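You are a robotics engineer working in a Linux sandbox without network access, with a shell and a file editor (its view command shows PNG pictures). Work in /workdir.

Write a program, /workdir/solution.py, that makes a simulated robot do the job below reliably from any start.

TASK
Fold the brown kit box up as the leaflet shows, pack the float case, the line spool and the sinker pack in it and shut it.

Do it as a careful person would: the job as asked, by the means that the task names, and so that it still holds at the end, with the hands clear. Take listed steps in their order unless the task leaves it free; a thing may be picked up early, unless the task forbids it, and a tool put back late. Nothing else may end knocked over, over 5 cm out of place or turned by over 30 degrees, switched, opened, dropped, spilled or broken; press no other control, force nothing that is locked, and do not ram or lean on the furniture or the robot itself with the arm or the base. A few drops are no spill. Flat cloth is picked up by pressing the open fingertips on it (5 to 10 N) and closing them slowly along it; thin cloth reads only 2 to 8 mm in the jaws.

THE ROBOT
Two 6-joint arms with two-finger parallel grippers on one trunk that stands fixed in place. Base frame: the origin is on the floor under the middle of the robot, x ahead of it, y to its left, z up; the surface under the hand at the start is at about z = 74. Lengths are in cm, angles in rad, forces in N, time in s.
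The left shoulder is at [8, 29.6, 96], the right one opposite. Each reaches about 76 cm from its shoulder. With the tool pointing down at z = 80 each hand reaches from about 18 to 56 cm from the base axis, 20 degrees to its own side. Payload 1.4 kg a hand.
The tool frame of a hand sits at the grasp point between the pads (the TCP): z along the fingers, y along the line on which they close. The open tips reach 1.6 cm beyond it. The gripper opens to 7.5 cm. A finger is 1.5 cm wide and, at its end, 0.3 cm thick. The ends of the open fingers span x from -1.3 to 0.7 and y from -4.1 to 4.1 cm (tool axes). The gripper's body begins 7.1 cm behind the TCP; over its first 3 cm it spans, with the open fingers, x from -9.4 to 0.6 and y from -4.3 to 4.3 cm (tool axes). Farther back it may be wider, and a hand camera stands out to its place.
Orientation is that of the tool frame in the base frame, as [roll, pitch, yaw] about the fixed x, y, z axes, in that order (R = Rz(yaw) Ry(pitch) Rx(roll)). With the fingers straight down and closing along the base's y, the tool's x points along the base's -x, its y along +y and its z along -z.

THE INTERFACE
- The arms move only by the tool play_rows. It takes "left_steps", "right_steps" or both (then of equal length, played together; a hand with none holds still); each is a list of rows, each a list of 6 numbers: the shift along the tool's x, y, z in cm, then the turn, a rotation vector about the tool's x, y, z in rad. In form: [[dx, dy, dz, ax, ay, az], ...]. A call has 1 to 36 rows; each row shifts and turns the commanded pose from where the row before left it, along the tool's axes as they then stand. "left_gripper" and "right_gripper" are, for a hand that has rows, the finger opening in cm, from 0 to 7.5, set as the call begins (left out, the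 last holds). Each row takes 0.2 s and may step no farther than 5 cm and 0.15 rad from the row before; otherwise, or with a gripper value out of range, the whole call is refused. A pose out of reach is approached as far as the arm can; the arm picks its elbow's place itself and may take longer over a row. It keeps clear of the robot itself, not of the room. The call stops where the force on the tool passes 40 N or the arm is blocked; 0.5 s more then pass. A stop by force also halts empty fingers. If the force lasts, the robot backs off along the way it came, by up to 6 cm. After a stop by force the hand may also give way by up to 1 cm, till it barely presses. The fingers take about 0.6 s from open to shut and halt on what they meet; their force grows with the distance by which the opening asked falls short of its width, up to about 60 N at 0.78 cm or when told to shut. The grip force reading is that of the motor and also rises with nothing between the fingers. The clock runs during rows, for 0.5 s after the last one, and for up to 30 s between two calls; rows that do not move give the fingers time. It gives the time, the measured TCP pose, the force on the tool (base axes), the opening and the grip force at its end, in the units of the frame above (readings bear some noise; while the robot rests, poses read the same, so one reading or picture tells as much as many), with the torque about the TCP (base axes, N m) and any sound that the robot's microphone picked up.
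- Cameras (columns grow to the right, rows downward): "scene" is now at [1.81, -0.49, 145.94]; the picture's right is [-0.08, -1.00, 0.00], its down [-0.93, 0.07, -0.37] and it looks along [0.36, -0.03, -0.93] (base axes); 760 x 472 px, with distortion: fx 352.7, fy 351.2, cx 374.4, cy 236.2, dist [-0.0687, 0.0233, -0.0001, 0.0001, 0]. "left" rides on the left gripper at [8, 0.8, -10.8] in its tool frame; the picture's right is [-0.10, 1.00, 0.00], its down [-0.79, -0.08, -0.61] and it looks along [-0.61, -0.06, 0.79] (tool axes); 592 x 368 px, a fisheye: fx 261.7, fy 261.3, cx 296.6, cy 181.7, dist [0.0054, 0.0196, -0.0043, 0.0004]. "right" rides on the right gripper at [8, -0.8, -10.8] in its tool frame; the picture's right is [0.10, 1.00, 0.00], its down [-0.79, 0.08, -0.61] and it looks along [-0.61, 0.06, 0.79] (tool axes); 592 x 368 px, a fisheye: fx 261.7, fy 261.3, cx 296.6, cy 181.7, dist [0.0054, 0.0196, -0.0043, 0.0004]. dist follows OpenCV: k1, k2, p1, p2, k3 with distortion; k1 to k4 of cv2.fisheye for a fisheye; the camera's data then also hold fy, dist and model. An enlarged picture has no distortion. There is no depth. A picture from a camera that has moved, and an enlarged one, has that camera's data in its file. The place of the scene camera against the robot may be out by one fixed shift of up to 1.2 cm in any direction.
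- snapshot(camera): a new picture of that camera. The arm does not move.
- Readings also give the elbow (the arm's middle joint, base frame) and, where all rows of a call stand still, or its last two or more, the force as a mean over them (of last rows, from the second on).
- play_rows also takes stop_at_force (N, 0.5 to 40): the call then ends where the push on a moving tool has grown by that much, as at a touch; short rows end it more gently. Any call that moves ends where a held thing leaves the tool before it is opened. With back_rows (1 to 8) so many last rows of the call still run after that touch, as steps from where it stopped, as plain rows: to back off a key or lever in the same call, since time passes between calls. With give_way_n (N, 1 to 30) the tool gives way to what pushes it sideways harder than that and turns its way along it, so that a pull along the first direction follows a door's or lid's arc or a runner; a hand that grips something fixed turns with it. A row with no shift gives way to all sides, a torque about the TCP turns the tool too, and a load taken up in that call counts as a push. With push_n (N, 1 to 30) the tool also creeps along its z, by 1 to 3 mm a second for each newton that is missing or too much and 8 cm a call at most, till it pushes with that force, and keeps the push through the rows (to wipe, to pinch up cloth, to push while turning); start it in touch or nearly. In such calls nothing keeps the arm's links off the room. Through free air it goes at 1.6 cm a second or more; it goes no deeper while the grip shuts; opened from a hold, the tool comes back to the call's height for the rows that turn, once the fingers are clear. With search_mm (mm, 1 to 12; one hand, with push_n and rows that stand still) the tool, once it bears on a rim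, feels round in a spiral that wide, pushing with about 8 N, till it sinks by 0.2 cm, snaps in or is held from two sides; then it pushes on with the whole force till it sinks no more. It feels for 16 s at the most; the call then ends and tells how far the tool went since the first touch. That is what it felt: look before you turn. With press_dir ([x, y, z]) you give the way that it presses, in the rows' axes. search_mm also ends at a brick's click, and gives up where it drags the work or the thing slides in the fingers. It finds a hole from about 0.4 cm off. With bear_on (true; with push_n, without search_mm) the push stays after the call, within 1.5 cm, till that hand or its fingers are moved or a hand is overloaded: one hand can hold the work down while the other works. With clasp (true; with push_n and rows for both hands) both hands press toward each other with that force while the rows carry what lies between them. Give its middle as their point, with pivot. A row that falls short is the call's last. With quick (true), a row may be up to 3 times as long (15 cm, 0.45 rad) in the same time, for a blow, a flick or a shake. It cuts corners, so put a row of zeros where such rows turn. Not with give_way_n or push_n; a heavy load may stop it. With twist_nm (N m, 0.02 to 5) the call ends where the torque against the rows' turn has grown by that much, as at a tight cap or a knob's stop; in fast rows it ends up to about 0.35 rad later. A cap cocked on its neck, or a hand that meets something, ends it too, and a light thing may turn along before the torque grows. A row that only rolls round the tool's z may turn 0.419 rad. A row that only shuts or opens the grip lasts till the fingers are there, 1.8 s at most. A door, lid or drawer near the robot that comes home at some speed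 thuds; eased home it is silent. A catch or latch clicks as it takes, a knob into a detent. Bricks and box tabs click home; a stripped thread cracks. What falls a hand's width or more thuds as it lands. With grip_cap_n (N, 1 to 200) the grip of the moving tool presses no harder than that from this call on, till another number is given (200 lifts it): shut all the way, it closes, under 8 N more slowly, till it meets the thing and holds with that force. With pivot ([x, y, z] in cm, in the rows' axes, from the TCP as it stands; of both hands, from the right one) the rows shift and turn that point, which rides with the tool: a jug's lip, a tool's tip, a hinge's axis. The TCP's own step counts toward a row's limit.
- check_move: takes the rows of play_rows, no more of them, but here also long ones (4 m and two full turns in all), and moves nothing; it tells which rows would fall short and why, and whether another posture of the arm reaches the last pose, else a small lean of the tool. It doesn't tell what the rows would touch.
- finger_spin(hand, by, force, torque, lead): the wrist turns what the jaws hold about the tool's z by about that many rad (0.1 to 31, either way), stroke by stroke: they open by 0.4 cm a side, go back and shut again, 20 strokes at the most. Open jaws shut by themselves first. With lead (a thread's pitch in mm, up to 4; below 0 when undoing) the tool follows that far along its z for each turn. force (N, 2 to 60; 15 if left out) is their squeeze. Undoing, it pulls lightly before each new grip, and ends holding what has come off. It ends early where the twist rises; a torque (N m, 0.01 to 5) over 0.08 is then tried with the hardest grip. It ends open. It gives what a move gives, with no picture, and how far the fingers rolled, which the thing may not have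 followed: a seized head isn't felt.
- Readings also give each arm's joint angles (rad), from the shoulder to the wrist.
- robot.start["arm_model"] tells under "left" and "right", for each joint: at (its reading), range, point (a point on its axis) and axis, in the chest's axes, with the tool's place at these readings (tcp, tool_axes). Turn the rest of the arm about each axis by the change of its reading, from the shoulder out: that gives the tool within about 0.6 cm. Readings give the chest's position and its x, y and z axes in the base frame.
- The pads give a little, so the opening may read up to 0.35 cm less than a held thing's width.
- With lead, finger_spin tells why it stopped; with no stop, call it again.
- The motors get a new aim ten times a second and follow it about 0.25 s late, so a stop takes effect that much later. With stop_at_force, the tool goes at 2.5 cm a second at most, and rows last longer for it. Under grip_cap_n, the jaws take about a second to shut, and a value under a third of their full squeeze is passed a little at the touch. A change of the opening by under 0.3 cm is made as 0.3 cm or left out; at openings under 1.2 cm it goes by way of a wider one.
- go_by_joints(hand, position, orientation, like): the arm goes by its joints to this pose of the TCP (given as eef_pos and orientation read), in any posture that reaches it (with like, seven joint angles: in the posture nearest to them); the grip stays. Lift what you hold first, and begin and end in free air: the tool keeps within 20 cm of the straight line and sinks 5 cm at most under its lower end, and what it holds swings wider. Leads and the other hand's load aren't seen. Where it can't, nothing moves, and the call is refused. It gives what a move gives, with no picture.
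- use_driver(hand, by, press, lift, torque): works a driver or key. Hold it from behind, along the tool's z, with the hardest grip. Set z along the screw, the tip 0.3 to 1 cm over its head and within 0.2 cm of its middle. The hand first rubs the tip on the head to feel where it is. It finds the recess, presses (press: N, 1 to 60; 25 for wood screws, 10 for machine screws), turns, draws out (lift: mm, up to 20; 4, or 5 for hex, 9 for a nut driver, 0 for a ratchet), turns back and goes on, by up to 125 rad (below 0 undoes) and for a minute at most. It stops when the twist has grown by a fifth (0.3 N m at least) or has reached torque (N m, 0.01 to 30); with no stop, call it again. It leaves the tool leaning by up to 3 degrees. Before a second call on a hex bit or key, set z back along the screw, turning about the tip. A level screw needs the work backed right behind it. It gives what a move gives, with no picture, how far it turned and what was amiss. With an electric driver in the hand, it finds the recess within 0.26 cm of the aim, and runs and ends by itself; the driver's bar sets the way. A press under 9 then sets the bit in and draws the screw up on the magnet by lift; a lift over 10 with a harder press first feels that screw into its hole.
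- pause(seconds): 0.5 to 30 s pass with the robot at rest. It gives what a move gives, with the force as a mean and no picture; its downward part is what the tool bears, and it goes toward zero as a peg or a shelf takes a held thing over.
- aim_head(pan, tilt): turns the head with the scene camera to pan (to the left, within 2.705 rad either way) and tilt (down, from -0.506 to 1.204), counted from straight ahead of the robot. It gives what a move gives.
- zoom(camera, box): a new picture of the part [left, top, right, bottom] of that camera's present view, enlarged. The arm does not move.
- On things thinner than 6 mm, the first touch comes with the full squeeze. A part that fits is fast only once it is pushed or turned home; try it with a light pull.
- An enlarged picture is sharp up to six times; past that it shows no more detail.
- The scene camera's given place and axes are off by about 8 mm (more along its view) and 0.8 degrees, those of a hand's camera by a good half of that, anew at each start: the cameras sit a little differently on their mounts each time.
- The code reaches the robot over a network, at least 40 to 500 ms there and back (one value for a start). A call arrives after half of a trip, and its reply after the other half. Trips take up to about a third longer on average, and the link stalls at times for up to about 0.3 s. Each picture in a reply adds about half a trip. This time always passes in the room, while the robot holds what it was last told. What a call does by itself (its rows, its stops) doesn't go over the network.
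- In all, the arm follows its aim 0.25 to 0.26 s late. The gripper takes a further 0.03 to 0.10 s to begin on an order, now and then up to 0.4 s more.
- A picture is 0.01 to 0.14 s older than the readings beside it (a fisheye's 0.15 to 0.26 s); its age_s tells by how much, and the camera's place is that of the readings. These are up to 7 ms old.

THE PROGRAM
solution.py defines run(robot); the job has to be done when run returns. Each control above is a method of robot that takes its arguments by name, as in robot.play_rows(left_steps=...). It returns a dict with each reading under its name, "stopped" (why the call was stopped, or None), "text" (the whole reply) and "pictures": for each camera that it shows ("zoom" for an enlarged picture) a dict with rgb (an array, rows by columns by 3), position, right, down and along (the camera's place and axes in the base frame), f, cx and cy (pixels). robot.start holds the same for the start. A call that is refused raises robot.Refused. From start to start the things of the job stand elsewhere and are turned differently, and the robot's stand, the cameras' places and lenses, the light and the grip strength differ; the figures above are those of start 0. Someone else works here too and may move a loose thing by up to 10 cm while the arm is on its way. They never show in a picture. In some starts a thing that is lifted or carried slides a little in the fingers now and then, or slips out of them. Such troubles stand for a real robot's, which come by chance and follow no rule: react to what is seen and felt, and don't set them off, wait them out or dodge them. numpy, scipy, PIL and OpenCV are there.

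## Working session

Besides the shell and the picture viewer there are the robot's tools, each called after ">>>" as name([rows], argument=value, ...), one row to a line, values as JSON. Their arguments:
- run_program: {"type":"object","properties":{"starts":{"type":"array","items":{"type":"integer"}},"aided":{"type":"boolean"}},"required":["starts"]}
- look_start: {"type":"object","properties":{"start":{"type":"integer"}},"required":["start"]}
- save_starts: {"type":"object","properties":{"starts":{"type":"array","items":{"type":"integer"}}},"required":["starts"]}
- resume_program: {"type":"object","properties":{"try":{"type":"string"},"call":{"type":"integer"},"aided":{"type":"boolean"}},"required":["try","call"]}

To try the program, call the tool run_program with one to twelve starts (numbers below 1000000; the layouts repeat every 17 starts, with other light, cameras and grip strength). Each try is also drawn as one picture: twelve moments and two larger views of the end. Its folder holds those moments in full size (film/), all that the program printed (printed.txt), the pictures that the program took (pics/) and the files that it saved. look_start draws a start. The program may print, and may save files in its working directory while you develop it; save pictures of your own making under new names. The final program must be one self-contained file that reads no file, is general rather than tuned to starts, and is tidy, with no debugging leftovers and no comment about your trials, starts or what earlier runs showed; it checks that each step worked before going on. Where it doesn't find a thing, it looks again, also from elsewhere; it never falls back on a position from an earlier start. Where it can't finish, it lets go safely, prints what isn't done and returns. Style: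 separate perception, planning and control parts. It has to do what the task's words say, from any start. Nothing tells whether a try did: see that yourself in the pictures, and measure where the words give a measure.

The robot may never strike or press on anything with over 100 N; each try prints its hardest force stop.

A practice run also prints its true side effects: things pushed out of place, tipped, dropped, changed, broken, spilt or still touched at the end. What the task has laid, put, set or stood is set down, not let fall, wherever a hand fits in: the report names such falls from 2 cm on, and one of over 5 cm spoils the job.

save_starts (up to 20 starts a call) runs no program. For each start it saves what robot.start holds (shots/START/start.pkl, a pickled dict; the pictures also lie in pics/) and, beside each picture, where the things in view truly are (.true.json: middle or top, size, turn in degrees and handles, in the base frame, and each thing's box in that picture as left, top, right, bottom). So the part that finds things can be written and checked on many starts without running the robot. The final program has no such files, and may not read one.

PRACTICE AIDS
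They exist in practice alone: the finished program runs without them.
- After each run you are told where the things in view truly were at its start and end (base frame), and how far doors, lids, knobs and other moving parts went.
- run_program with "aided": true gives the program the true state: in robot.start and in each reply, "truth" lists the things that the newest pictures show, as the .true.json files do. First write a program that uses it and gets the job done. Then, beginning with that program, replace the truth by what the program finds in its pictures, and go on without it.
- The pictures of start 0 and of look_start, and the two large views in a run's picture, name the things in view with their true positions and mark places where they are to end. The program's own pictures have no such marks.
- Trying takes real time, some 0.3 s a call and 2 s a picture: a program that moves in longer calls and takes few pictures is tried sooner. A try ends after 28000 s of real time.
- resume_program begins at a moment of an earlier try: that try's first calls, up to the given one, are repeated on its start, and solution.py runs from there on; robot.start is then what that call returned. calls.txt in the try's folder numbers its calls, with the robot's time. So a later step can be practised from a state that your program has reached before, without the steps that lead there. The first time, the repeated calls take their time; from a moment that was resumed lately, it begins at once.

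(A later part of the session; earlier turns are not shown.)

```bash
cd /workdir; ls; ls src dev old 2>/dev/null | head -120; wc -l src/*.py
```

```text
dev
old
pics
runs
shots
solution.py
src
start0
tmp
dev:
addcal.py
b.sh
data.py
dbg.py
e1.py
e2.py
e3.py
e4.py
e5.py
e6.py
e7.py
e8.py
e9.py
ed.py
fake.py
kin0.py
last.sh
lib0.py
mont.py
off.py
start0.py
t1.py
t10.py
t11.py
t12.py
t13.py
t14.py
t15.py
t16.py
t17.py
t18.py
t19.py
t2.py
t20.py
t21.py
t3.py
t4.py
t5.py
t6.py
t7.py
t8.py
t9.py
util.py
vis0.py
x1.py
x10.py
x11.py
x12.py
x2.py
x3.py
x4.py
x5.py
x6.py
x7.py
x8.py
x9.py

old:
f_ops_straddle.py
src_v1

src:
a_geom.py
b_box.py
c_vision.py
d_kin.py
e_plan.py
f_arm.py
g_eyes.py
h_job.py
i_seeing.py
j_steps.py
   92 src/a_geom.py
  129 src/b_box.py
  115 src/c_vision.py
  108 src/d_kin.py
  717 src/e_plan.py
  114 src/f_arm.py
   20 src/g_eyes.py
  172 src/h_job.py
   25 src/i_seeing.py
  328 src/j_steps.py
 1820 total
```

```bash
cd /workdir; cat src/a_geom.py src/b_box.py src/c_vision.py
```

```text
import contextlib
import functools
import itertools
import re

import cv2
import numpy as np
from scipy.ndimage import map_coordinates
from scipy.optimize import least_squares
from scipy.spatial.transform import Rotation

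# ======================================================================================
# Geometry helpers.  A pose is a pair (position, rotation matrix); lengths are in cm.
# ======================================================================================

HANDS = ("left", "right")
UP = np.array([0.0, 0.0, 1.0])
TABLE_Z = 74.0


class Trouble(Exception):
    """A step could not be done or did not have its effect."""


def other(hand):
    return "right" if hand == "left" else "left"


def vec(*values):
    return np.array(values, float)


def cross(a, b):
    return vec(a[1] * b[2] - a[2] * b[1], a[2] * b[0] - a[0] * b[2], a[0] * b[1] - a[1] * b[0])


def unit(v):
    return np.asarray(v, float) / np.linalg.norm(v)


def sind(degrees):
    return np.sin(np.radians(degrees))


def cosd(degrees):
    return np.cos(np.radians(degrees))


def rot(w):
    """Rotation matrix of a rotation vector."""
    return cv2.Rodrigues(np.asarray(w, float))[0]


def turn(axis, degrees):
    return rot(unit(axis) * np.radians(degrees))


def rotvec(R):
    return Rotation.from_matrix(R).as_rotvec()


def frame(z, x):
    """Rotation whose z axis is `z` and whose x axis is as near to `x` as can be."""
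    z = unit(z)
    x = unit(np.asarray(x, float) - z * (z @ x))
    return np.array([x, cross(z, x), z]).T


def straight(a, b, step=3.0, angle=0.12, rows=1):
    """Evenly spaced poses from `a` (left out) to `b`."""
    w = rotvec(a[1].T @ b[1])
    n = max(rows, int(np.ceil(max(np.linalg.norm(b[0] - a[0]) / step, np.linalg.norm(w) / angle))))
    return [(a[0] + (b[0] - a[0]) * i / n, a[1] @ rot(w * i / n)) for i in range(1, n + 1)]


def apart(a, b):
    """How unlike two poses are: their distance, and 1 cm for each 6 degrees between them."""
    return np.linalg.norm(a[0] - b[0]) + 10 * np.linalg.norm(rotvec(a[1].T @ b[1]))


def tool_at(point, R, on_tool=(0.0, 0.0, 1.6)):
    """Tool pose that brings the tool's point `on_tool` (default: the fingertips) to `point`."""
    return np.asarray(point, float) - R @ np.asarray(on_tool, float), R


def shifted(pose, by):
    return pose[0] + by, pose[1]


def backed(pose, distance):
    return pose[0] - distance * pose[1][:, 2], pose[1]


# ======================================================================================
# The kit box.  Its frame: origin on the table under the base's middle, v toward the lid,
# u across, z up.  Panels are given as they lie in the flat blank; angles are in degrees.
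# ======================================================================================

CARD = 0.3


def _panels():
    """name -> (parent, a point of the crease, direction away from the crease, outline)."""
    def mirrored(half):
        return half + [(-u, v) for u, v in half[::-1]]

    table = {
        "base": (None, (0, 0), (0, 1), mirrored([(8.65, -8.15), (8.65, 8.15)])),
        "front": ("base", (0, -8.15), (0, -1), mirrored([(8.8, -13.25), (8.8, -8.15)])),
        "top": ("front", (0, -13.25), (0, -1), mirrored([(8.4, -13.93), (8.4, -13.25)])),
        "inner": ("top", (0, -13.93), (0, -1), mirrored(
            [(3.05, -18.93), (3.15, -19.22), (6.4, -19.22), (6.5, -18.93), (8.1, -18.93), (8.4, -13.93)])),
        "back": ("base", (0, 8.15), (0, 1), mirrored([(8.65, 8.15), (8.65, 13.26)])),
        "lid": ("back", (0, 13.26), (0, 1), mirrored([(8.3, 13.26), (8.3, 28.55)])),
        "flap": ("lid", (0, 28.55), (0, 1), mirrored([(7.75, 28.55), (6.6, 33.0)])),
    }
    wall = [(8.65, -7.9), (13.77, -7.9), (13.77, 7.9), (8.65, 7.9)]
    ear = [(8.97, 7.82), (13.6, 7.82), (13.6, 11.8), (12.65, 13.8), (8.97, 13.8)]
    wing = [(8.2, 13.95), (9.3, 14.15), (10.2, 14.75), (11.4, 16.4), (12.55, 18.75), (12.55, 26.35), (8.2, 28.0)]
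    for s, tag in ((1, "+"), (-1, "-")):
        table["side" + tag] = ("base", (8.65 * s, 0), (s, 0), [(s * u, v) for u, v in wall])
        table["wing" + tag] = ("lid", (8.2 * s, 22), (s, 0), [(s * u, v) for u, v in wing])
        for e, end in ((-1, "front"), (1, "back")):
            table[f"{end} ear{tag}"] = ("side" + tag, (11.3 * s, 7.82 * e), (0, e), [(s * u, e * v) for u, v in ear])
    return {name: (parent, vec(*at, CARD / 2), vec(*out, 0), np.array(outline, float))
            for name, (parent, at, out, outline) in table.items()}


PANELS = _panels()
CREASES = [name for name in PANELS if name != "base"]


def _solid(outline):
    """A panel as half-spaces: its two faces first, then the sides of its convex hull."""
    hull = cv2.convexHull(outline.astype(np.float32))[:, 0].astype(float)
    side = np.roll(hull, -1, 0) - hull
    out = np.column_stack([side[:, 1], -side[:, 0], 0 * side[:, 0]]) / np.linalg.norm(side, axis=1)[:, None]
    return np.vstack([UP, -UP, out]), np.r_[CARD, 0, (out[:, :2] * hull).sum(1)]


SOLIDS = {name: _solid(outline) for name, (*_, outline) in PANELS.items()}


class Box:
    """Pose of the base and angles of all creases."""

    def __init__(self, origin, R, angles=None):
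        self.origin, self.R = np.asarray(origin, float), R
        self.angles = dict(angles or dict.fromkeys(CREASES, 0.0))
        self.placed = {"base": (self.origin, R)}

    @classmethod
    def on_table(cls, x, y, yaw, angles=None):
        return cls((x, y, TABLE_Z), turn(UP, yaw), angles)

    @property
    def yaw(self):
        return np.degrees(np.arctan2(self.R[1, 0] - self.R[0, 1], self.R[0, 0] + self.R[1, 1]))

    def point(self, *uvz):
        return self.origin + self.R @ vec(*uvz)

    def way(self, *uvz):
        return self.R @ vec(*uvz)

    def local(self, points):
        return (points - self.origin) @ self.R

    def folded(self, angles):
        return Box(self.origin, self.R, {**self.angles, **angles})

    def moved(self, by=(0, 0, 0), R=np.eye(3), about=None):
        about = self.origin if about is None else about
        return Box(about + R @ (self.origin - about) + by, R @ self.R, self.angles)

    def place(self, name):
        """The shift and rotation that take a panel from the flat blank to where it is."""
        if name not in self.placed:
            parent, at, out, _ = PANELS[name]
            shift, R = self.place(parent)
            folded = R @ rot(vec(out[1], -out[0], 0) * np.radians(self.angles[name]))
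            self.placed[name] = (shift + R @ at - folded @ at, folded)
        return self.placed[name]

    @property
    def placements(self):
        return {name: self.place(name) for name in PANELS}

    def on_panel(self, panel, u, v, z=CARD / 2):
        shift, R = self.place(panel)
        return shift + R @ vec(u, v, z)

    def corners(self):
        return np.vstack([shift + PANELS[name][3] @ R[:, :2].T for name, (shift, R) in self.placements.items()])

    def distance(self, points, without=()):
        """Roughly how far each point is from the nearest panel."""
        return np.min([((points - shift) @ (R @ SOLIDS[name][0].T) - SOLIDS[name][1]).max(1)
                       for name, (shift, R) in self.placements.items() if name not in without], 0)

    def carried(self, before, after):
        """This box after the rigid motion that takes the base of `before` to that of `after`."""
        return self.moved(after.origin - before.origin, after.R @ before.R.T, before.origin)

    def toward(self, goal, share):
        R = rot(rotvec(goal.R @ self.R.T) * share) @ self.R
        return Box(self.origin + (goal.origin - self.origin) * share, R,
                   {name: a + (goal.angles[name] - a) * share for name, a in self.angles.items()})

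    def levelled(self):
        return Box.on_table(*self.origin[:2], self.yaw, self.angles)

    def rolled(self, side, degrees):
        """Tipped on the table about a line along v, so that the given side goes up."""
        low = "side+" if side * degrees < 0 else "side-"
        u = (13.77 if degrees > 0 and self.angles[low] < 20 else 8.8) * (1 if low == "side+" else -1)
        return self.moved(R=turn(self.way(0, -side, 0), degrees), about=self.point(u, 0, 0))

    def pitched(self, degrees):
        """Tipped on the table about the lid's crease, so that the front goes up."""
        return self.moved(R=turn(self.way(-1, 0, 0), degrees), about=self.point(0, 13.26, 0))

# ======================================================================================
# Perception: cameras, and fitting the box model to a picture
# ======================================================================================

def project(camera, points):
    """Pixel coordinates of points in the base frame."""
    q = np.asarray(points, float) - camera["position"]
    x, y, z = q @ camera["right"], q @ camera["down"], q @ camera["along"]
    k = camera.get("dist")
    if camera.get("model") == "fisheye":
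        r = np.hypot(x, y) + 1e-12
        t = np.arctan2(r, z)
        scale = t * np.polyval([*k[::-1], 1], t * t) / r
    else:
        scale = 1 / np.maximum(z, 1e-3)
        if camera.get("model") == "radial":
            scale = scale * np.polyval([k[4], k[1], k[0], 1], np.minimum((x * x + y * y) * scale ** 2, 2.5))
    return np.stack([camera["cx"] + camera["f"] * x * scale,
                     camera["cy"] + camera.get("fy", camera["f"]) * y * scale], -1)


def sample(image, uv):
    return map_coordinates(image, [uv[..., 1], uv[..., 0]], order=1, mode="nearest")


def _panel_rims(spacing=0.5):
    """Points along the rims of both faces of each panel: panel's number, point, direction."""
    rows = []
    for i, (*_, outline) in enumerate(PANELS.values()):
        for a, b in zip(outline, np.roll(outline, -1, 0)):
            length = np.linalg.norm(b - a)
            if length > 0.9:
                rows += [(i, *(a + (b - a) * t / length), z, *((b - a) / length), 0)
                         for t in np.linspace(0.3, length - 0.3, int(length / spacing)) for z in (0, CARD)]
    rows = np.array(rows)
    return rows[:, 0].astype(int), rows[:, 1:4], rows[:, 4:]


RIM_PANEL, RIM_POINT, RIM_WAY = _panel_rims()


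def cast(box, eye, targets):
    """First hit of the rays from `eye` through `targets`: panel (-1: none), face, ray parameter."""
    panel, face, depth = np.full(len(targets), -1), np.zeros(len(targets), int), np.full(len(targets), np.inf)
    for i, (name, (t, R)) in enumerate(box.placements.items()):
        normals, offsets = SOLIDS[name]
        rate = (targets - eye) @ (R @ normals.T) + 1e-12
        reach = (offsets - normals @ (R.T @ (eye - t))) / rate
        entering = np.where(rate < 0, reach, -np.inf)
        enter, leave = entering.max(1), np.where(rate > 0, reach, np.inf).min(1)
        hit = (enter < leave) & (enter > 0) & (enter < depth)
        panel[hit], face[hit], depth[hit] = i, np.minimum(entering.argmax(1), 2)[hit], enter[hit]
    return panel, face, depth


def rim_points(box, which=slice(None), flat=RIM_POINT):
    shifts, turns = (np.array(x)[RIM_PANEL[which]] for x in zip(*box.placements.values()))
    return shifts + np.einsum("nij,nj->ni", turns, flat[which])


def silhouette(box, camera):
    """Rim points that stand against the background: their numbers, pixels and outward normals."""
    eye, points = camera["position"], rim_points(box)
    across = np.cross(rim_points(box, flat=RIM_POINT + RIM_WAY) - points, points - eye)
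    across /= np.linalg.norm(across, axis=1)[:, None] + 1e-9
    one, two = (cast(box, eye, points + s * 0.04 * across)[0] for s in (1, -1))
    across *= np.where(one < 0, 1, -1)[:, None]
    keep = np.flatnonzero(((one < 0) != (two < 0)) & (cast(box, eye, points + 0.35 * across)[0] < 0))
    uv = project(camera, points[keep])
    way = project(camera, rim_points(box, keep, RIM_POINT + 0.05 * RIM_WAY)) - uv
    normal = way[:, ::-1] * (1, -1) / (np.linalg.norm(way, axis=1)[:, None] + 1e-9)
    normal *= np.sign((normal * (project(camera, points[keep] + 0.05 * across[keep]) - uv)).sum(1))[:, None]
    height, width = camera["rgb"].shape[:2]
    inside = (uv > 4).all(1) & (uv < (width - 5, height - 5)).all(1)
    return keep[inside], uv[inside], normal[inside]


def fit_box(camera, box, spread=None, shift=1.0, tilt=0.1, reaches=(40, 20, 10, 5, 3, 3)):
    """Fit the box to a picture, in the frame in which that picture's camera is given."""
    spread = spread or {}
    rgb = camera["rgb"].astype(np.float32)
    redness = cv2.GaussianBlur(rgb[..., 0] - rgb[..., 1], (0, 0), 0.8)
    light = cv2.GaussianBlur(rgb.sum(2), (0, 0), 0.8) + 20
    pivot = camera["position"] + camera["along"] * np.linalg.norm(box.origin - camera["position"])
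    sigma = np.r_[[shift] * 3, [tilt] * 3, list(spread.values())]

    def moved(x):
        R = rot(x[3:6])
        angles = dict(box.angles, **{name: box.angles[name] + d for name, d in zip(spread, x[6:])})
        return Box(pivot + R @ (box.origin - pivot) + x[:3], R @ box.R, angles)

    x = np.zeros(len(sigma))
    for reach in reaches:
        which, uv, normal = silhouette(moved(x), camera)
        steps = np.arange(-reach - 2, reach + 2.01, 0.5)
        line = uv[:, None] + steps[None, :, None] * normal[:, None]
        red = sample(redness, line)
        hue = red / sample(light, line)
        drop = red[:, 2:-6] - red[:, 6:-2]
        score = np.where((hue[:, :-8] > 0.025) & (hue[:, 8:] < -0.02), drop, 0) * np.exp(-0.5 * (steps[4:-4] / reach) ** 2)
        i, k = np.arange(len(uv)), np.clip(score.argmax(1), 1, score.shape[1] - 2)
        a, b, c = drop[i, k - 1], drop[i, k], drop[i, k + 1]
        offset = steps[4:-4][k] + 0.25 * np.clip((a - c) / (a - 2 * b + c - 1e-6), -1, 1)
        good = score.max(1) > 6
        which, seen, normal = which[good], (uv + offset[:, None] * normal)[good], normal[good]
        noise = max(0.5, reach / 6)

        def misfit(x):
            return np.r_[((project(camera, rim_points(moved(x), which)) - seen) * normal).sum(1) / noise, x / sigma]

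        result = least_squares(misfit, x, x_scale=sigma, loss="soft_l1" if reach > 8 else "cauchy", max_nfev=12)
        x = result.x
    return moved(x), int((abs(result.fun[:len(which)]) < 2).sum())
```

```bash
cd /workdir; cat src/d_kin.py; sed -n 1,330p src/e_plan.py
```

```text
# ======================================================================================
# Planning: kinematics
# ======================================================================================

class Kinematics:
    """One arm: a base joint, three parallel pitch joints, a wrist yaw and a roll."""

    JOINTS = [0, 1, 3, 4, 5, 6]
    STIFFNESS = vec(80, 80, 80, 10, 10, 10) * 100     # N cm / rad

    def __init__(self, start, hand):
        model, chest = start["arm_model"][hand], np.array(start["chest axes"]).T
        origin = np.array(start["chest position"])
        self.limits = self.ranges = np.array(model["range"])[self.JOINTS]
        self.points = np.array(model["point"])[self.JOINTS] @ chest.T + origin
        self.axes = np.array([unit(chest @ a) for a in np.array(model["axis"])[self.JOINTS]])
        self.tool = (chest @ model["tcp"] + origin,
                     Rotation.from_matrix(chest @ np.array(model["tool_axes"]).T).as_matrix())
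        self.tool, self.points, self.axes = self.chain(-np.array(model["at"])[self.JOINTS])
        self.wrist = self.points[4] + self.axes[4] * (self.axes[4] @ (self.points[5] - self.points[4]))
        ahead = unit(cross(self.axes[1], UP))
        self.plane = np.column_stack([ahead, cross(UP, ahead), UP])
        self.in_plane = [complex(*((p - self.points[0]) @ self.plane)[[2, 0]]) for p in (*self.points[1:4], self.wrist)]

    def chain(self, q):
        """Tool pose, and a point and the direction of each joint's axis."""
        R, t, points, axes = np.eye(3), np.zeros(3), np.zeros((6, 3)), np.zeros((6, 3))
        for i in range(6):
            points[i], axes[i] = R @ self.points[i] + t, R @ self.axes[i]
            step = rot(axes[i] * q[i])
            R, t = step @ R, step @ (t - points[i]) + points[i]
        return (R @ self.tool[0] + t, R @ self.tool[1]), points, axes

    def pose(self, q):
        return self.chain(q)[0]

    def solve(self, pose):
        """Elbow-up joint angles of a tool pose, and their least distance from a limit (rad)."""
        D = pose[1] @ self.tool[1].T
        wrist = pose[0] + D @ (self.wrist - self.tool[0]) - self.points[0]
        F = self.plane
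        x, y, z = wrist @ F
        heading = np.arctan2(y, x)
        M = rot(-UP * heading) @ F.T @ D @ F
        s = np.sign(self.axes[4] @ F[:, 0])
        yaw = np.arccos(np.clip(M[1, 1], -1, 1))
        pitch, roll = np.arctan2(s * M[0, 1], s * M[2, 1]), np.arctan2(s * M[1, 0], -s * M[1, 2])
        shoulder, elbow, joint, centre = self.in_plane
        upper, fore = elbow - shoulder, joint - elbow
        span = complex(z, np.hypot(x, y)) - (centre - joint) * np.exp(1j * pitch) - shoulder
        cosine = (abs(span) ** 2 - abs(upper) ** 2 - abs(fore) ** 2) / (2 * abs(upper) * abs(fore))
        bend = np.arccos(np.clip(cosine, -1, 1))
        q2 = bend - np.angle(fore / upper)
        q1 = np.angle(span / (upper + fore * np.exp(1j * q2)))
        q = vec(heading * np.sign(self.axes[0] @ UP), q1, q2, pitch - q1 - q2, yaw, roll)
        q = (q + np.pi) % (2 * np.pi) - np.pi
        room = min((q - self.limits[:, 0]).min(), (self.limits[:, 1] - q).min())
        return q, min(room, 2 * (0.97 - cosine))

    def offset(self, pose, q, by):
        """The tool pose `pose`, which belongs to the joint angles `q`, with the joints turned on by `by`."""
        before, after = self.pose(q), self.pose(q + by)
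        return pose[0] + after[0] - before[0], after[1] @ before[1].T @ pose[1]

    def pushing(self, pose, force, at=None):
        """The aim under which the soft arm stands at `pose` and exerts `force` at `at`."""
        q, _ = self.solve(pose)
        _, points, axes = self.chain(q)
        at = pose[0] + 1.6 * pose[1][:, 2] if at is None else at
        return self.offset(pose, q, np.cross(axes, at - points) @ force / self.STIFFNESS)


class Calibration:
    """An arm's errors: the zeros of its joints, and the shift and turn of its camera on the mount."""

    SPREAD = np.repeat([0.02, 0.05, 0.35, 0.006], 3)
    CAMERA = vec(8, 0, -10.8)

    def __init__(self, kinematics, errors=np.zeros(12)):
        self.kinematics, self.errors, self.zeros = kinematics, errors, errors[:6]

    def view(self, read, joints):
        """The motion (shift, rotation) that takes what the camera sees at these readings to where it is."""
        p, R = self.kinematics.offset(read, joints, self.zeros)
        D = R @ rot(self.errors[9:]) @ read[1].T
        return p + R @ (self.CAMERA + self.errors[6:9]) - D @ (read[0] + read[1] @ self.CAMERA), D


def calibrate(kinematics, sightings, box, doubt=(2, 2, 0.03)):
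    """Both arms' calibrations and the box's place, from (hand, read pose, joints, box as seen) sightings."""
    def unpack(x):
        arms = {hand: Calibration(kinematics[hand], x[12 * i:12 * i + 12]) for i, hand in enumerate(HANDS)}
        return arms, box.moved((*x[24:26], 0), rot(UP * x[26]))

    def misfit(x):
        arms, place = unpack(x)
        rows = []
        for hand, read, joints, seen in sightings:
            shift, D = arms[hand].view(read, joints)
            near = vec(*box.local(read[0])[:2], 0)
            rows += [(shift + D @ seen.point(*near) - place.point(*near)) / 0.15,
                     np.degrees(rotvec(D @ seen.R @ place.R.T)) / 0.4]
        return np.concatenate(rows + [x / spread])

    spread = np.r_[Calibration.SPREAD, Calibration.SPREAD, doubt]
    result = least_squares(misfit, 0 * spread, x_scale=spread, loss="soft_l1", max_nfev=15)
    return (*unpack(result.x), np.linalg.norm(result.fun[:-len(spread)].reshape(-1, 6), axis=1))

# ======================================================================================
# Planning: reach and clearance
# ======================================================================================

PLATE_X, PLATE_Z = 16.8, 87.5      # front edge and middle height of the plate that carries the arms
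TABLE_DEPTH = 43.0                 # free depth of the table, up to the leaflet
FINGER = np.array([(0, 0.2, 1.2), (0.2, 0.4, -0.6), (-2.3, 0.2, -0.6), (0.2, 0.8, -2.4), (-2, 0.7, -2.4), (-4.1, 0.2, -2.4),
                   (0.2, 1.4, -4.8), (-3, 1.4, -4.8), (-6.5, 0.2, -4.8)])
HAND = np.array([(x, y, z, 1.0) for x in (-8.4, -5.7, -3.1, -0.4) for y in (-3.3, 0, 3.3) for z in (-8.1, -10.5)]
                + [(8, 0, -10.8, 2.0), (5.5, 0, -12.5, 1.3), (2.5, 0, -12.5, 1.3), (-4.4, 0, -13, 3.5), (-4.4, 0, -16.6, 4.3)])
PARKED = {hand: (vec(24, 42 * s, 100), frame(-UP, vec(-1, 0, 0))) for hand, s in zip(HANDS, (1, -1))}
NO_LOAD = np.zeros((0, 3))
IMPOSSIBLE = 9.0
LEAST_LIFT = 8                                     # the lid's angle from which a finger gets under the flap
OVERFOLD = 144
CARRIED = {"back": 0, "lid": 20, "flap": 32}       # the lid's posture while the flap serves as a handle
LOWERED = {"back": 0, "lid": 4, "flap": 44}
FRONT_HELD = {"front": 8, "top": 14, "inner": 14}  # the front's postures while a hand pinches the inner wall
FRONT_UP = {"front": 91, "top": 8, "inner": 8}
FRONT_LET_GO = {"front": 55, "top": 7, "inner": 7}
FRONT_DONE = {"front": 90, "top": 80, "inner": 100, "side+": 89, "side-": 89, "front ear+": 90, "front ear-": 90}
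BACK_UP = {"back": 92, "lid": 0, "flap": -10}      # the lid's postures while the back wall and the flap are folded
BACK_LET_GO = {"back": 45, "lid": 12, "flap": 0}
BACK_REST = {"back": 35, "lid": 16, "flap": 0}
FLAP_OVER = {"back": 28, "lid": 4, "flap": 128}
PITCH = 10
SIDE = {1: "side+", -1: "side-"}


class Stance:
    """An arm with its tool at a pose, as a set of balls: the fingers, what they carry, the hand, the arm."""

    def __init__(self, kinematics, pose, opening, touching, load):
        self.kinematics, self.pose, self.opening, self.touching, self.load = kinematics, pose, opening, touching, load
        self.joints, self.room = kinematics.solve(pose)

    def balls(self):
        shoulder, elbow, wrist = self.kinematics.chain(self.joints)[1][1:4]
        finger = FINGER + (0, self.opening / 2, 0)
        on_tool = np.vstack([finger, finger * (1, -1, 1), self.load, HAND[:, :3]])
        centres = np.vstack([self.pose[0] + on_tool @ self.pose[1].T,
                             np.linspace(wrist, elbow, 6), np.linspace(elbow, shoulder, 5)[1:4]])
        return centres, np.r_[[0.4] * (2 * len(FINGER) + len(self.load)), HAND[:, 3], 4.8, 3.8, 3.8, 4.0, 5.0, 5.8, 4.5, 4.2, 4.2]

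    def from_plate(self):
        """The gaps between the plate that carries the arms and the balls up to the wrist."""
        centres, radii = (part[:-7] for part in self.balls)
        return np.hypot(np.maximum(centres[:, 0] - PLATE_X, 0), np.maximum(abs(centres[:, 2] - PLATE_Z) - 1.5, 0)) - 1.2 - radii


class Room:
    """The table, what lies on it, and the arms above it."""

    def __init__(self, kinematics, edge, items):
        self.kinematics, self.edge, self.items = kinematics, edge, items
        self.loads = dict.fromkeys(HANDS, NO_LOAD)

    def stance(self, hand, pose, opening=0.3, *touching):
        return Stance(self.kinematics[hand], pose, opening, touching, self.loads[hand])

    def holding(self, grip, box):
        also = {"front": ("top", "inner", "front ear+", "front ear-"), "wing": ("flap",)}.get(grip.panel.rstrip("+-"), ())
        return self.stance(grip.hand, grip.pose(box), 0.3, grip.panel, *also)

    def reaching(self, grip, box, steep, back=0.0):
        return self.stance(grip.hand, backed(grip.steep(box, steep), back), grip.opening(steep), grip.panel)

    def within_reach(self, hand, pose):
        stance = self.stance(hand, pose)
        return stance.room > 0.03 and stance.from_plate().min() > 0

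    def crowding(self, box):
        """How near the box comes to the items, the leaflet and the table's edge: 0 is clear, 1 is in touch."""
        gap = min((box.distance(item.outline()).min() for item in self.items.values()), default=9)
        x, _, z = box.corners().T
        plate = np.maximum(x - PLATE_X, PLATE_Z - 2 - z).min()
        return max(0.0, 1 - min(gap, plate, self.edge + TABLE_DEPTH - x.max()) / 3, 1 - (box.origin[0] - self.edge - 3) / 5)

    def strain(self, box, stance, beside=None):
        """How tight a stance is: 0 is easy, 1 is at a limit or in touch with something."""
        worst = 1 - stance.room / 0.2
        if worst >= 1:
            return worst
        centres, radii = stance.balls
        near, fingers = centres[:-7], 2 * len(FINGER)
        height, free = near[:, 2] - TABLE_Z, fingers if stance.touching else 0
        gaps = self.edge + TABLE_DEPTH + np.maximum(height, 0) / 5 - near[:, 0]
        gaps[free:] = np.minimum(gaps, height)[free:]
        for item in self.items.values():
            if item.name not in stance.touching:
                gaps = np.minimum(gaps, item.distance(near))
        gaps = np.minimum(gaps, np.r_[box.distance(near[:fingers], stance.touching) + bool(free), box.distance(near[fingers:])])
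        worst = max(worst, 1 - min((gaps - radii[:-7]).min(), stance.from_plate().min()) / 2)
        if beside is not None:
            others, other_radii = beside.balls
            apart = np.linalg.norm(centres[:, None] - others, axis=2) - radii[:, None] - other_radii
            worst = max(worst, 1 - (apart.min() - 1) / 4)
        return max(worst, 0.0)

    def worst(self, moments):
        """The cost of the tightest of several (box, stance[, the other arm's stance]) moments."""
        worst = 0.0
        for moment in moments:
            worst = max(worst, self.strain(*moment))
            if worst > 0.85:
                return IMPOSSIBLE
        return worst + 2 * worst ** 3


def sweep(kinematics, a, b, step=3.5):
    """Poses from `a` (left out) to `b` along which the joints turn evenly."""
    qa, qb = kinematics.solve(a)[0], kinematics.solve(b)[0]
    n = max(1, int(np.ceil(max(abs(qb - qa).max() / 0.11, np.linalg.norm(b[0] - a[0]) / step))))
    return [kinematics.pose(qa + (qb - qa) * i / n) for i in range(1, n)] + [b]


def route(room, box, hand, a, b, opening, beside):
    """Poses that take a hand from `a` to `b` through free air."""
    kinematics, rng = room.kinematics[hand], np.random.default_rng(0)

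    def strain(pose):
        stance = room.stance(hand, pose, opening)
        stance.room *= 2.5
        return room.strain(box, stance, beside)

    def exits(end):
        """Short straight moves away from an end of the route that are no tighter than the end."""
        limit, found = max(0.5, strain(end) + 0.1), [[]]
        for way in (UP, -end[1][:, 2]):
            line = list(itertools.takewhile(lambda pose: strain(pose) < limit,
                                            (shifted(end, way * 3 * i) for i in range(1, 8))))
            found += [line[:n] for n in (1, 2, 4, 7) if n <= len(line)]
        return found

    def length(poses):
        joints = [kinematics.solve(pose)[0] for pose in poses]
        return sum(max(abs(s - q).max() / 0.11, np.linalg.norm(t[0] - p[0]) / 3.5)
                   for p, t, q, s in zip(poses, poses[1:], joints, joints[1:]))

    middle = (kinematics.solve(a)[0] + kinematics.solve(b)[0]) / 2
    detours = [kinematics.pose(np.clip(middle + rng.normal(0, 0.45, 6), *(kinematics.limits + (0.15, -0.15)).T))
               for _ in range(60)]
    detours = [[]] + [[pose] for pose in detours if strain(pose) < 0.2][:12]
    options = []
    for out, back, detour in itertools.product(exits(a), exits(b), detours):
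        keys = [([a] + out)[-1], *detour, ([b] + back)[-1]]
        options.append((len(out) + len(back) + length(keys) + 8 * len(detour), out, keys, back))
    for limit in (0.45, 0.8):
        for _, out, keys, back in sorted(options, key=lambda option: option[0])[:150]:
            poses = [pose for p, q in zip(keys, keys[1:]) for pose in sweep(kinematics, p, q)]
            if all(strain(poses[i]) < limit for i in rng.permutation(len(poses) - 1)):
                return out + poses + back[-2::-1] + [b] * bool(back)
    raise Trouble(f"no free way for the {hand} hand")


def cheapest(options, rate, what=None):
    """The (cost, option) of least total, from (cost, option) pairs and a rating that adds to the cost."""
    best = (IMPOSSIBLE, None)
    for cost, option in sorted(options, key=lambda pair: pair[0]):
        if cost >= best[0]:
            break
        best = min(best, (cost + rate(option), option), key=lambda pair: pair[0])
    if what and best[1] is None:
        raise Trouble(f"no way to {what}")
    return best


class Item:
    """A thing to pack, lying flat."""

    SIZES = {"float case": (12.5, 4.2, 1.8), "line spool": (5.4, 5.4, 1.7), "sinker pack": (5.8, 4.4, 1.8)}

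    def __init__(self, name, x, y, yaw, floor=0.0):
        self.name, self.size, self.yaw = name, vec(*self.SIZES[name]), yaw
        self.centre, self.R = vec(x, y, TABLE_Z + floor + self.size[2] / 2), turn(UP, yaw)

    def outline(self):
        grid = np.array(list(itertools.product(np.linspace(-0.5, 0.5, 5), (-0.5, 0.5), (-0.5, 0.5))))
        return self.centre + (grid * self.size) @ self.R.T

    def distance(self, points):
        return np.linalg.norm(np.maximum(abs((points - self.centre) @ self.R) - self.size / 2, 0), axis=1)


# ======================================================================================
# Planning: grips on the box
# ======================================================================================

class Grip:
    """Jaws on the two faces of a panel.  They come over the free edge at `edge` (flat blank's u, v),
    which faces `outward`, lean by `lean` along that edge, and reach `depth` into the panel."""

    EDGES = {"side": (13.77, 0, 1, 0), "front ear": (13.6, -11.3, 1, 0), "back ear": (13.6, 11.3, 1, 0),
             "wing": (10.7, 27.05, 0, 1), "flap": (0, 33.0, 0, 1), "inner": (0, -18.93, 0, -1), "front": (0, -13.25, 0, -1)}

    def __init__(self, hand, panel, along, lean, facing, depth=2.3):
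        self.hand, self.panel, self.along, self.lean, self.facing, self.depth = hand, panel, along, lean, facing, depth
        u, v, *outward = vec(*self.EDGES[panel.rstrip("+-")]) * np.tile((-1 if panel[-1] == "-" else 1, 1), 2)
        self.outward = vec(*outward, 0)
        self.sideways = cross(self.outward, UP)
        self.edge = vec(u, v, CARD / 2 + 0.34 * (panel == "front")) + along * self.sideways
        self.R = frame(-self.outward * cosd(lean) - self.sideways * sind(lean), self.sideways * facing)

    def __repr__(self):
        return f"{self.hand} {self.panel} along {self.along} lean {self.lean} facing {self.facing}"

    def pose(self, box):
        shift, R = box.place(self.panel)
        return tool_at(shift + R @ (self.edge - self.depth * self.outward), R @ self.R)

    def settle(self, box, pose):
        """Note where on the panel the jaws have really closed."""
        shift, R = box.place(self.panel)
        tip, fingers = R.T @ (pose[0] + 1.6 * pose[1][:, 2] - shift), R.T @ pose[1][:, 2]
        self.edge = vec(*tip[:2], self.edge[2]) + self.depth * self.outward
        self.R = rot(UP * np.arctan2(cross(self.R[:, 2], fingers)[2], self.R[:, 2] @ fingers)) @ self.R

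    @staticmethod
    def opening(steep):
        return 7.5 if steep > 10 else 4.0

    def steep(self, box, by):
        """The pose with the open jaws round the edge, the hand standing `by` degrees steeper than the panel."""
        if self.sideways @ PANELS[self.panel][2]:
            return self.pose(box.folded({self.panel: box.angles[self.panel] + by}))
        shift, R = box.place(self.panel)
        Q = R @ turn(cross(self.outward, UP), by)
        return tool_at(shift + R @ self.edge + Q @ (UP * by / 35 - self.depth * self.outward), Q @ self.R)


def orientations(leans=(-40, -20, 0, 20, 40), rolls=range(0, 360, 45)):
    """(cost, rotation) pairs of a hand that points more or less down."""
    for ahead, left, roll in itertools.product(leans, leans, rolls):
        down = -vec(np.tan(np.radians(ahead)), np.tan(np.radians(left)), 1)
        yield np.hypot(ahead, left) / 80, frame(down, vec(cosd(roll), sind(roll), 0))


class Press:
    """Shut fingertips that pin the box to the table, at `v` on its middle line."""

    def __init__(self, hand, R, v):
        self.hand, self.R, self.v = hand, R, v
        self.on_tool = vec(0.05 - 0.5 * np.clip(R[2, 0] * 12, -1, 1), -0.3 * np.clip(R[2, 1] * 12, -1, 1), 1.6)

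    def __repr__(self):
        return f"{self.hand} press {self.R[:, 2].round(2)} at {self.v}"

    @classmethod
    def options(cls, hand, v):
        return [(cost, cls(hand, R, v)) for cost, R in orientations()]

    def pose(self, box, height=CARD):
        return tool_at(box.point(0, self.v, height), self.R, self.on_tool)

    def stance(self, room, box, height=CARD):
        return room.stance(self.hand, self.pose(box, height), 0, "base", *(("front", "top", "inner") * (self.v < -8)))


class Fork:
    """A hand on the box's middle line whose jaws close along v; it leans by `lean` toward +u."""

    def __init__(self, hand, lean, facing):
        self.hand, self.lean, self.facing = hand, lean, facing

    def __repr__(self):
        return f"{self.hand} fork lean {self.lean} facing {self.facing}"

    @classmethod
    def options(cls, hand, box):
        """The hand's camera is on the robot's side."""
        return [(abs(lean) / 50, cls(hand, lean, -np.sign(box.R[0, 0]))) for lean in range(-40, 41, 10)]

    def on_tool(self, toward_lid):
        """The lower corner of a fingertip that stands so far from the middle of the jaws."""
        return vec(0.05 + 0.5 * np.clip(self.lean * self.facing / 4, -1, 1), -self.facing * toward_lid, 1.6)

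    def pose(self, box, point, tilt, toward_lid):
        """The pose with that fingertip at `point`, the hand tilted toward the front by `tilt`."""
        across = box.way(1, 0, 0)
        R = turn(across, tilt) @ frame(box.way(-sind(self.lean), 0, -cosd(self.lean)), across * self.facing)
        return tool_at(point, R, self.on_tool(toward_lid))


class LidLift:
    """Raises the lid of the flat blank by friction, with the outer finger's pad against the flap's cut edge."""

    OPENING, TOP, LET_GO = 3.0, 44, 18

    def __init__(self, fork):
        self.fork, self.on_tool = fork, fork.on_tool(self.OPENING / 2)

    @staticmethod
    def bent(box, angle):
        return box.folded({"back": 5 * sind(3 * angle), "lid": angle, "flap": 0.1 * angle})

    def pose(self, box, angle, beyond=0.0, height=0.0):
        point = self.bent(box, angle).on_panel("flap", 0, 33.0 + beyond, 0)
        return self.fork.pose(box, point + height * UP, 0.8 * angle - 7, self.OPENING / 2)

    def moments(self, room, box):
        for angle, height in ((self.TOP, 0), (0, 5), (0, 0), (self.TOP / 2, 0)):
            yield self.bent(box, angle), room.stance(self.fork.hand, self.pose(box, angle, height=height), self.OPENING, "flap"), None


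class RollOver:
    """Rolls the inner wall over with one finger, while the other finger comes to back the front wall."""

    OPENING, CONTACT = 4.8, -17.1

    def __init__(self, fork):
        self.fork, self.on_tool = fork, fork.on_tool(self.OPENING / 2 + 0.2)

    @staticmethod
    def bent(box, share):
        """From the box as it stands (0), by the upright front wall (1), to the level inner wall (2)."""
        ends = {"front": (90, 90), "top": (15, 45), "inner": (15, 45)}
        return box.folded({name: np.interp(share, (0, 1, 2), (box.angles[name], *ends[name])) for name in ends})

    def pose(self, box, share, off=0.0):
        point = self.bent(box, share).on_panel("inner", 0, self.CONTACT, -off)
        return self.fork.pose(box, point, np.interp(share, (1, 2), (42, 30)), self.OPENING / 2 + 0.2)

    def astride(self, box, tilt, height, opening):
        return self.fork.pose(box, box.point(0, -8.3, height), tilt, -opening / 2)

    def moments(self, room, box, beside=None):
        hand, walls = self.fork.hand, ("inner", "top", "front")
        yield self.bent(box, 2), room.stance(hand, self.astride(box, 0, 2.3, 3.5), 3.5, *walls), beside
```

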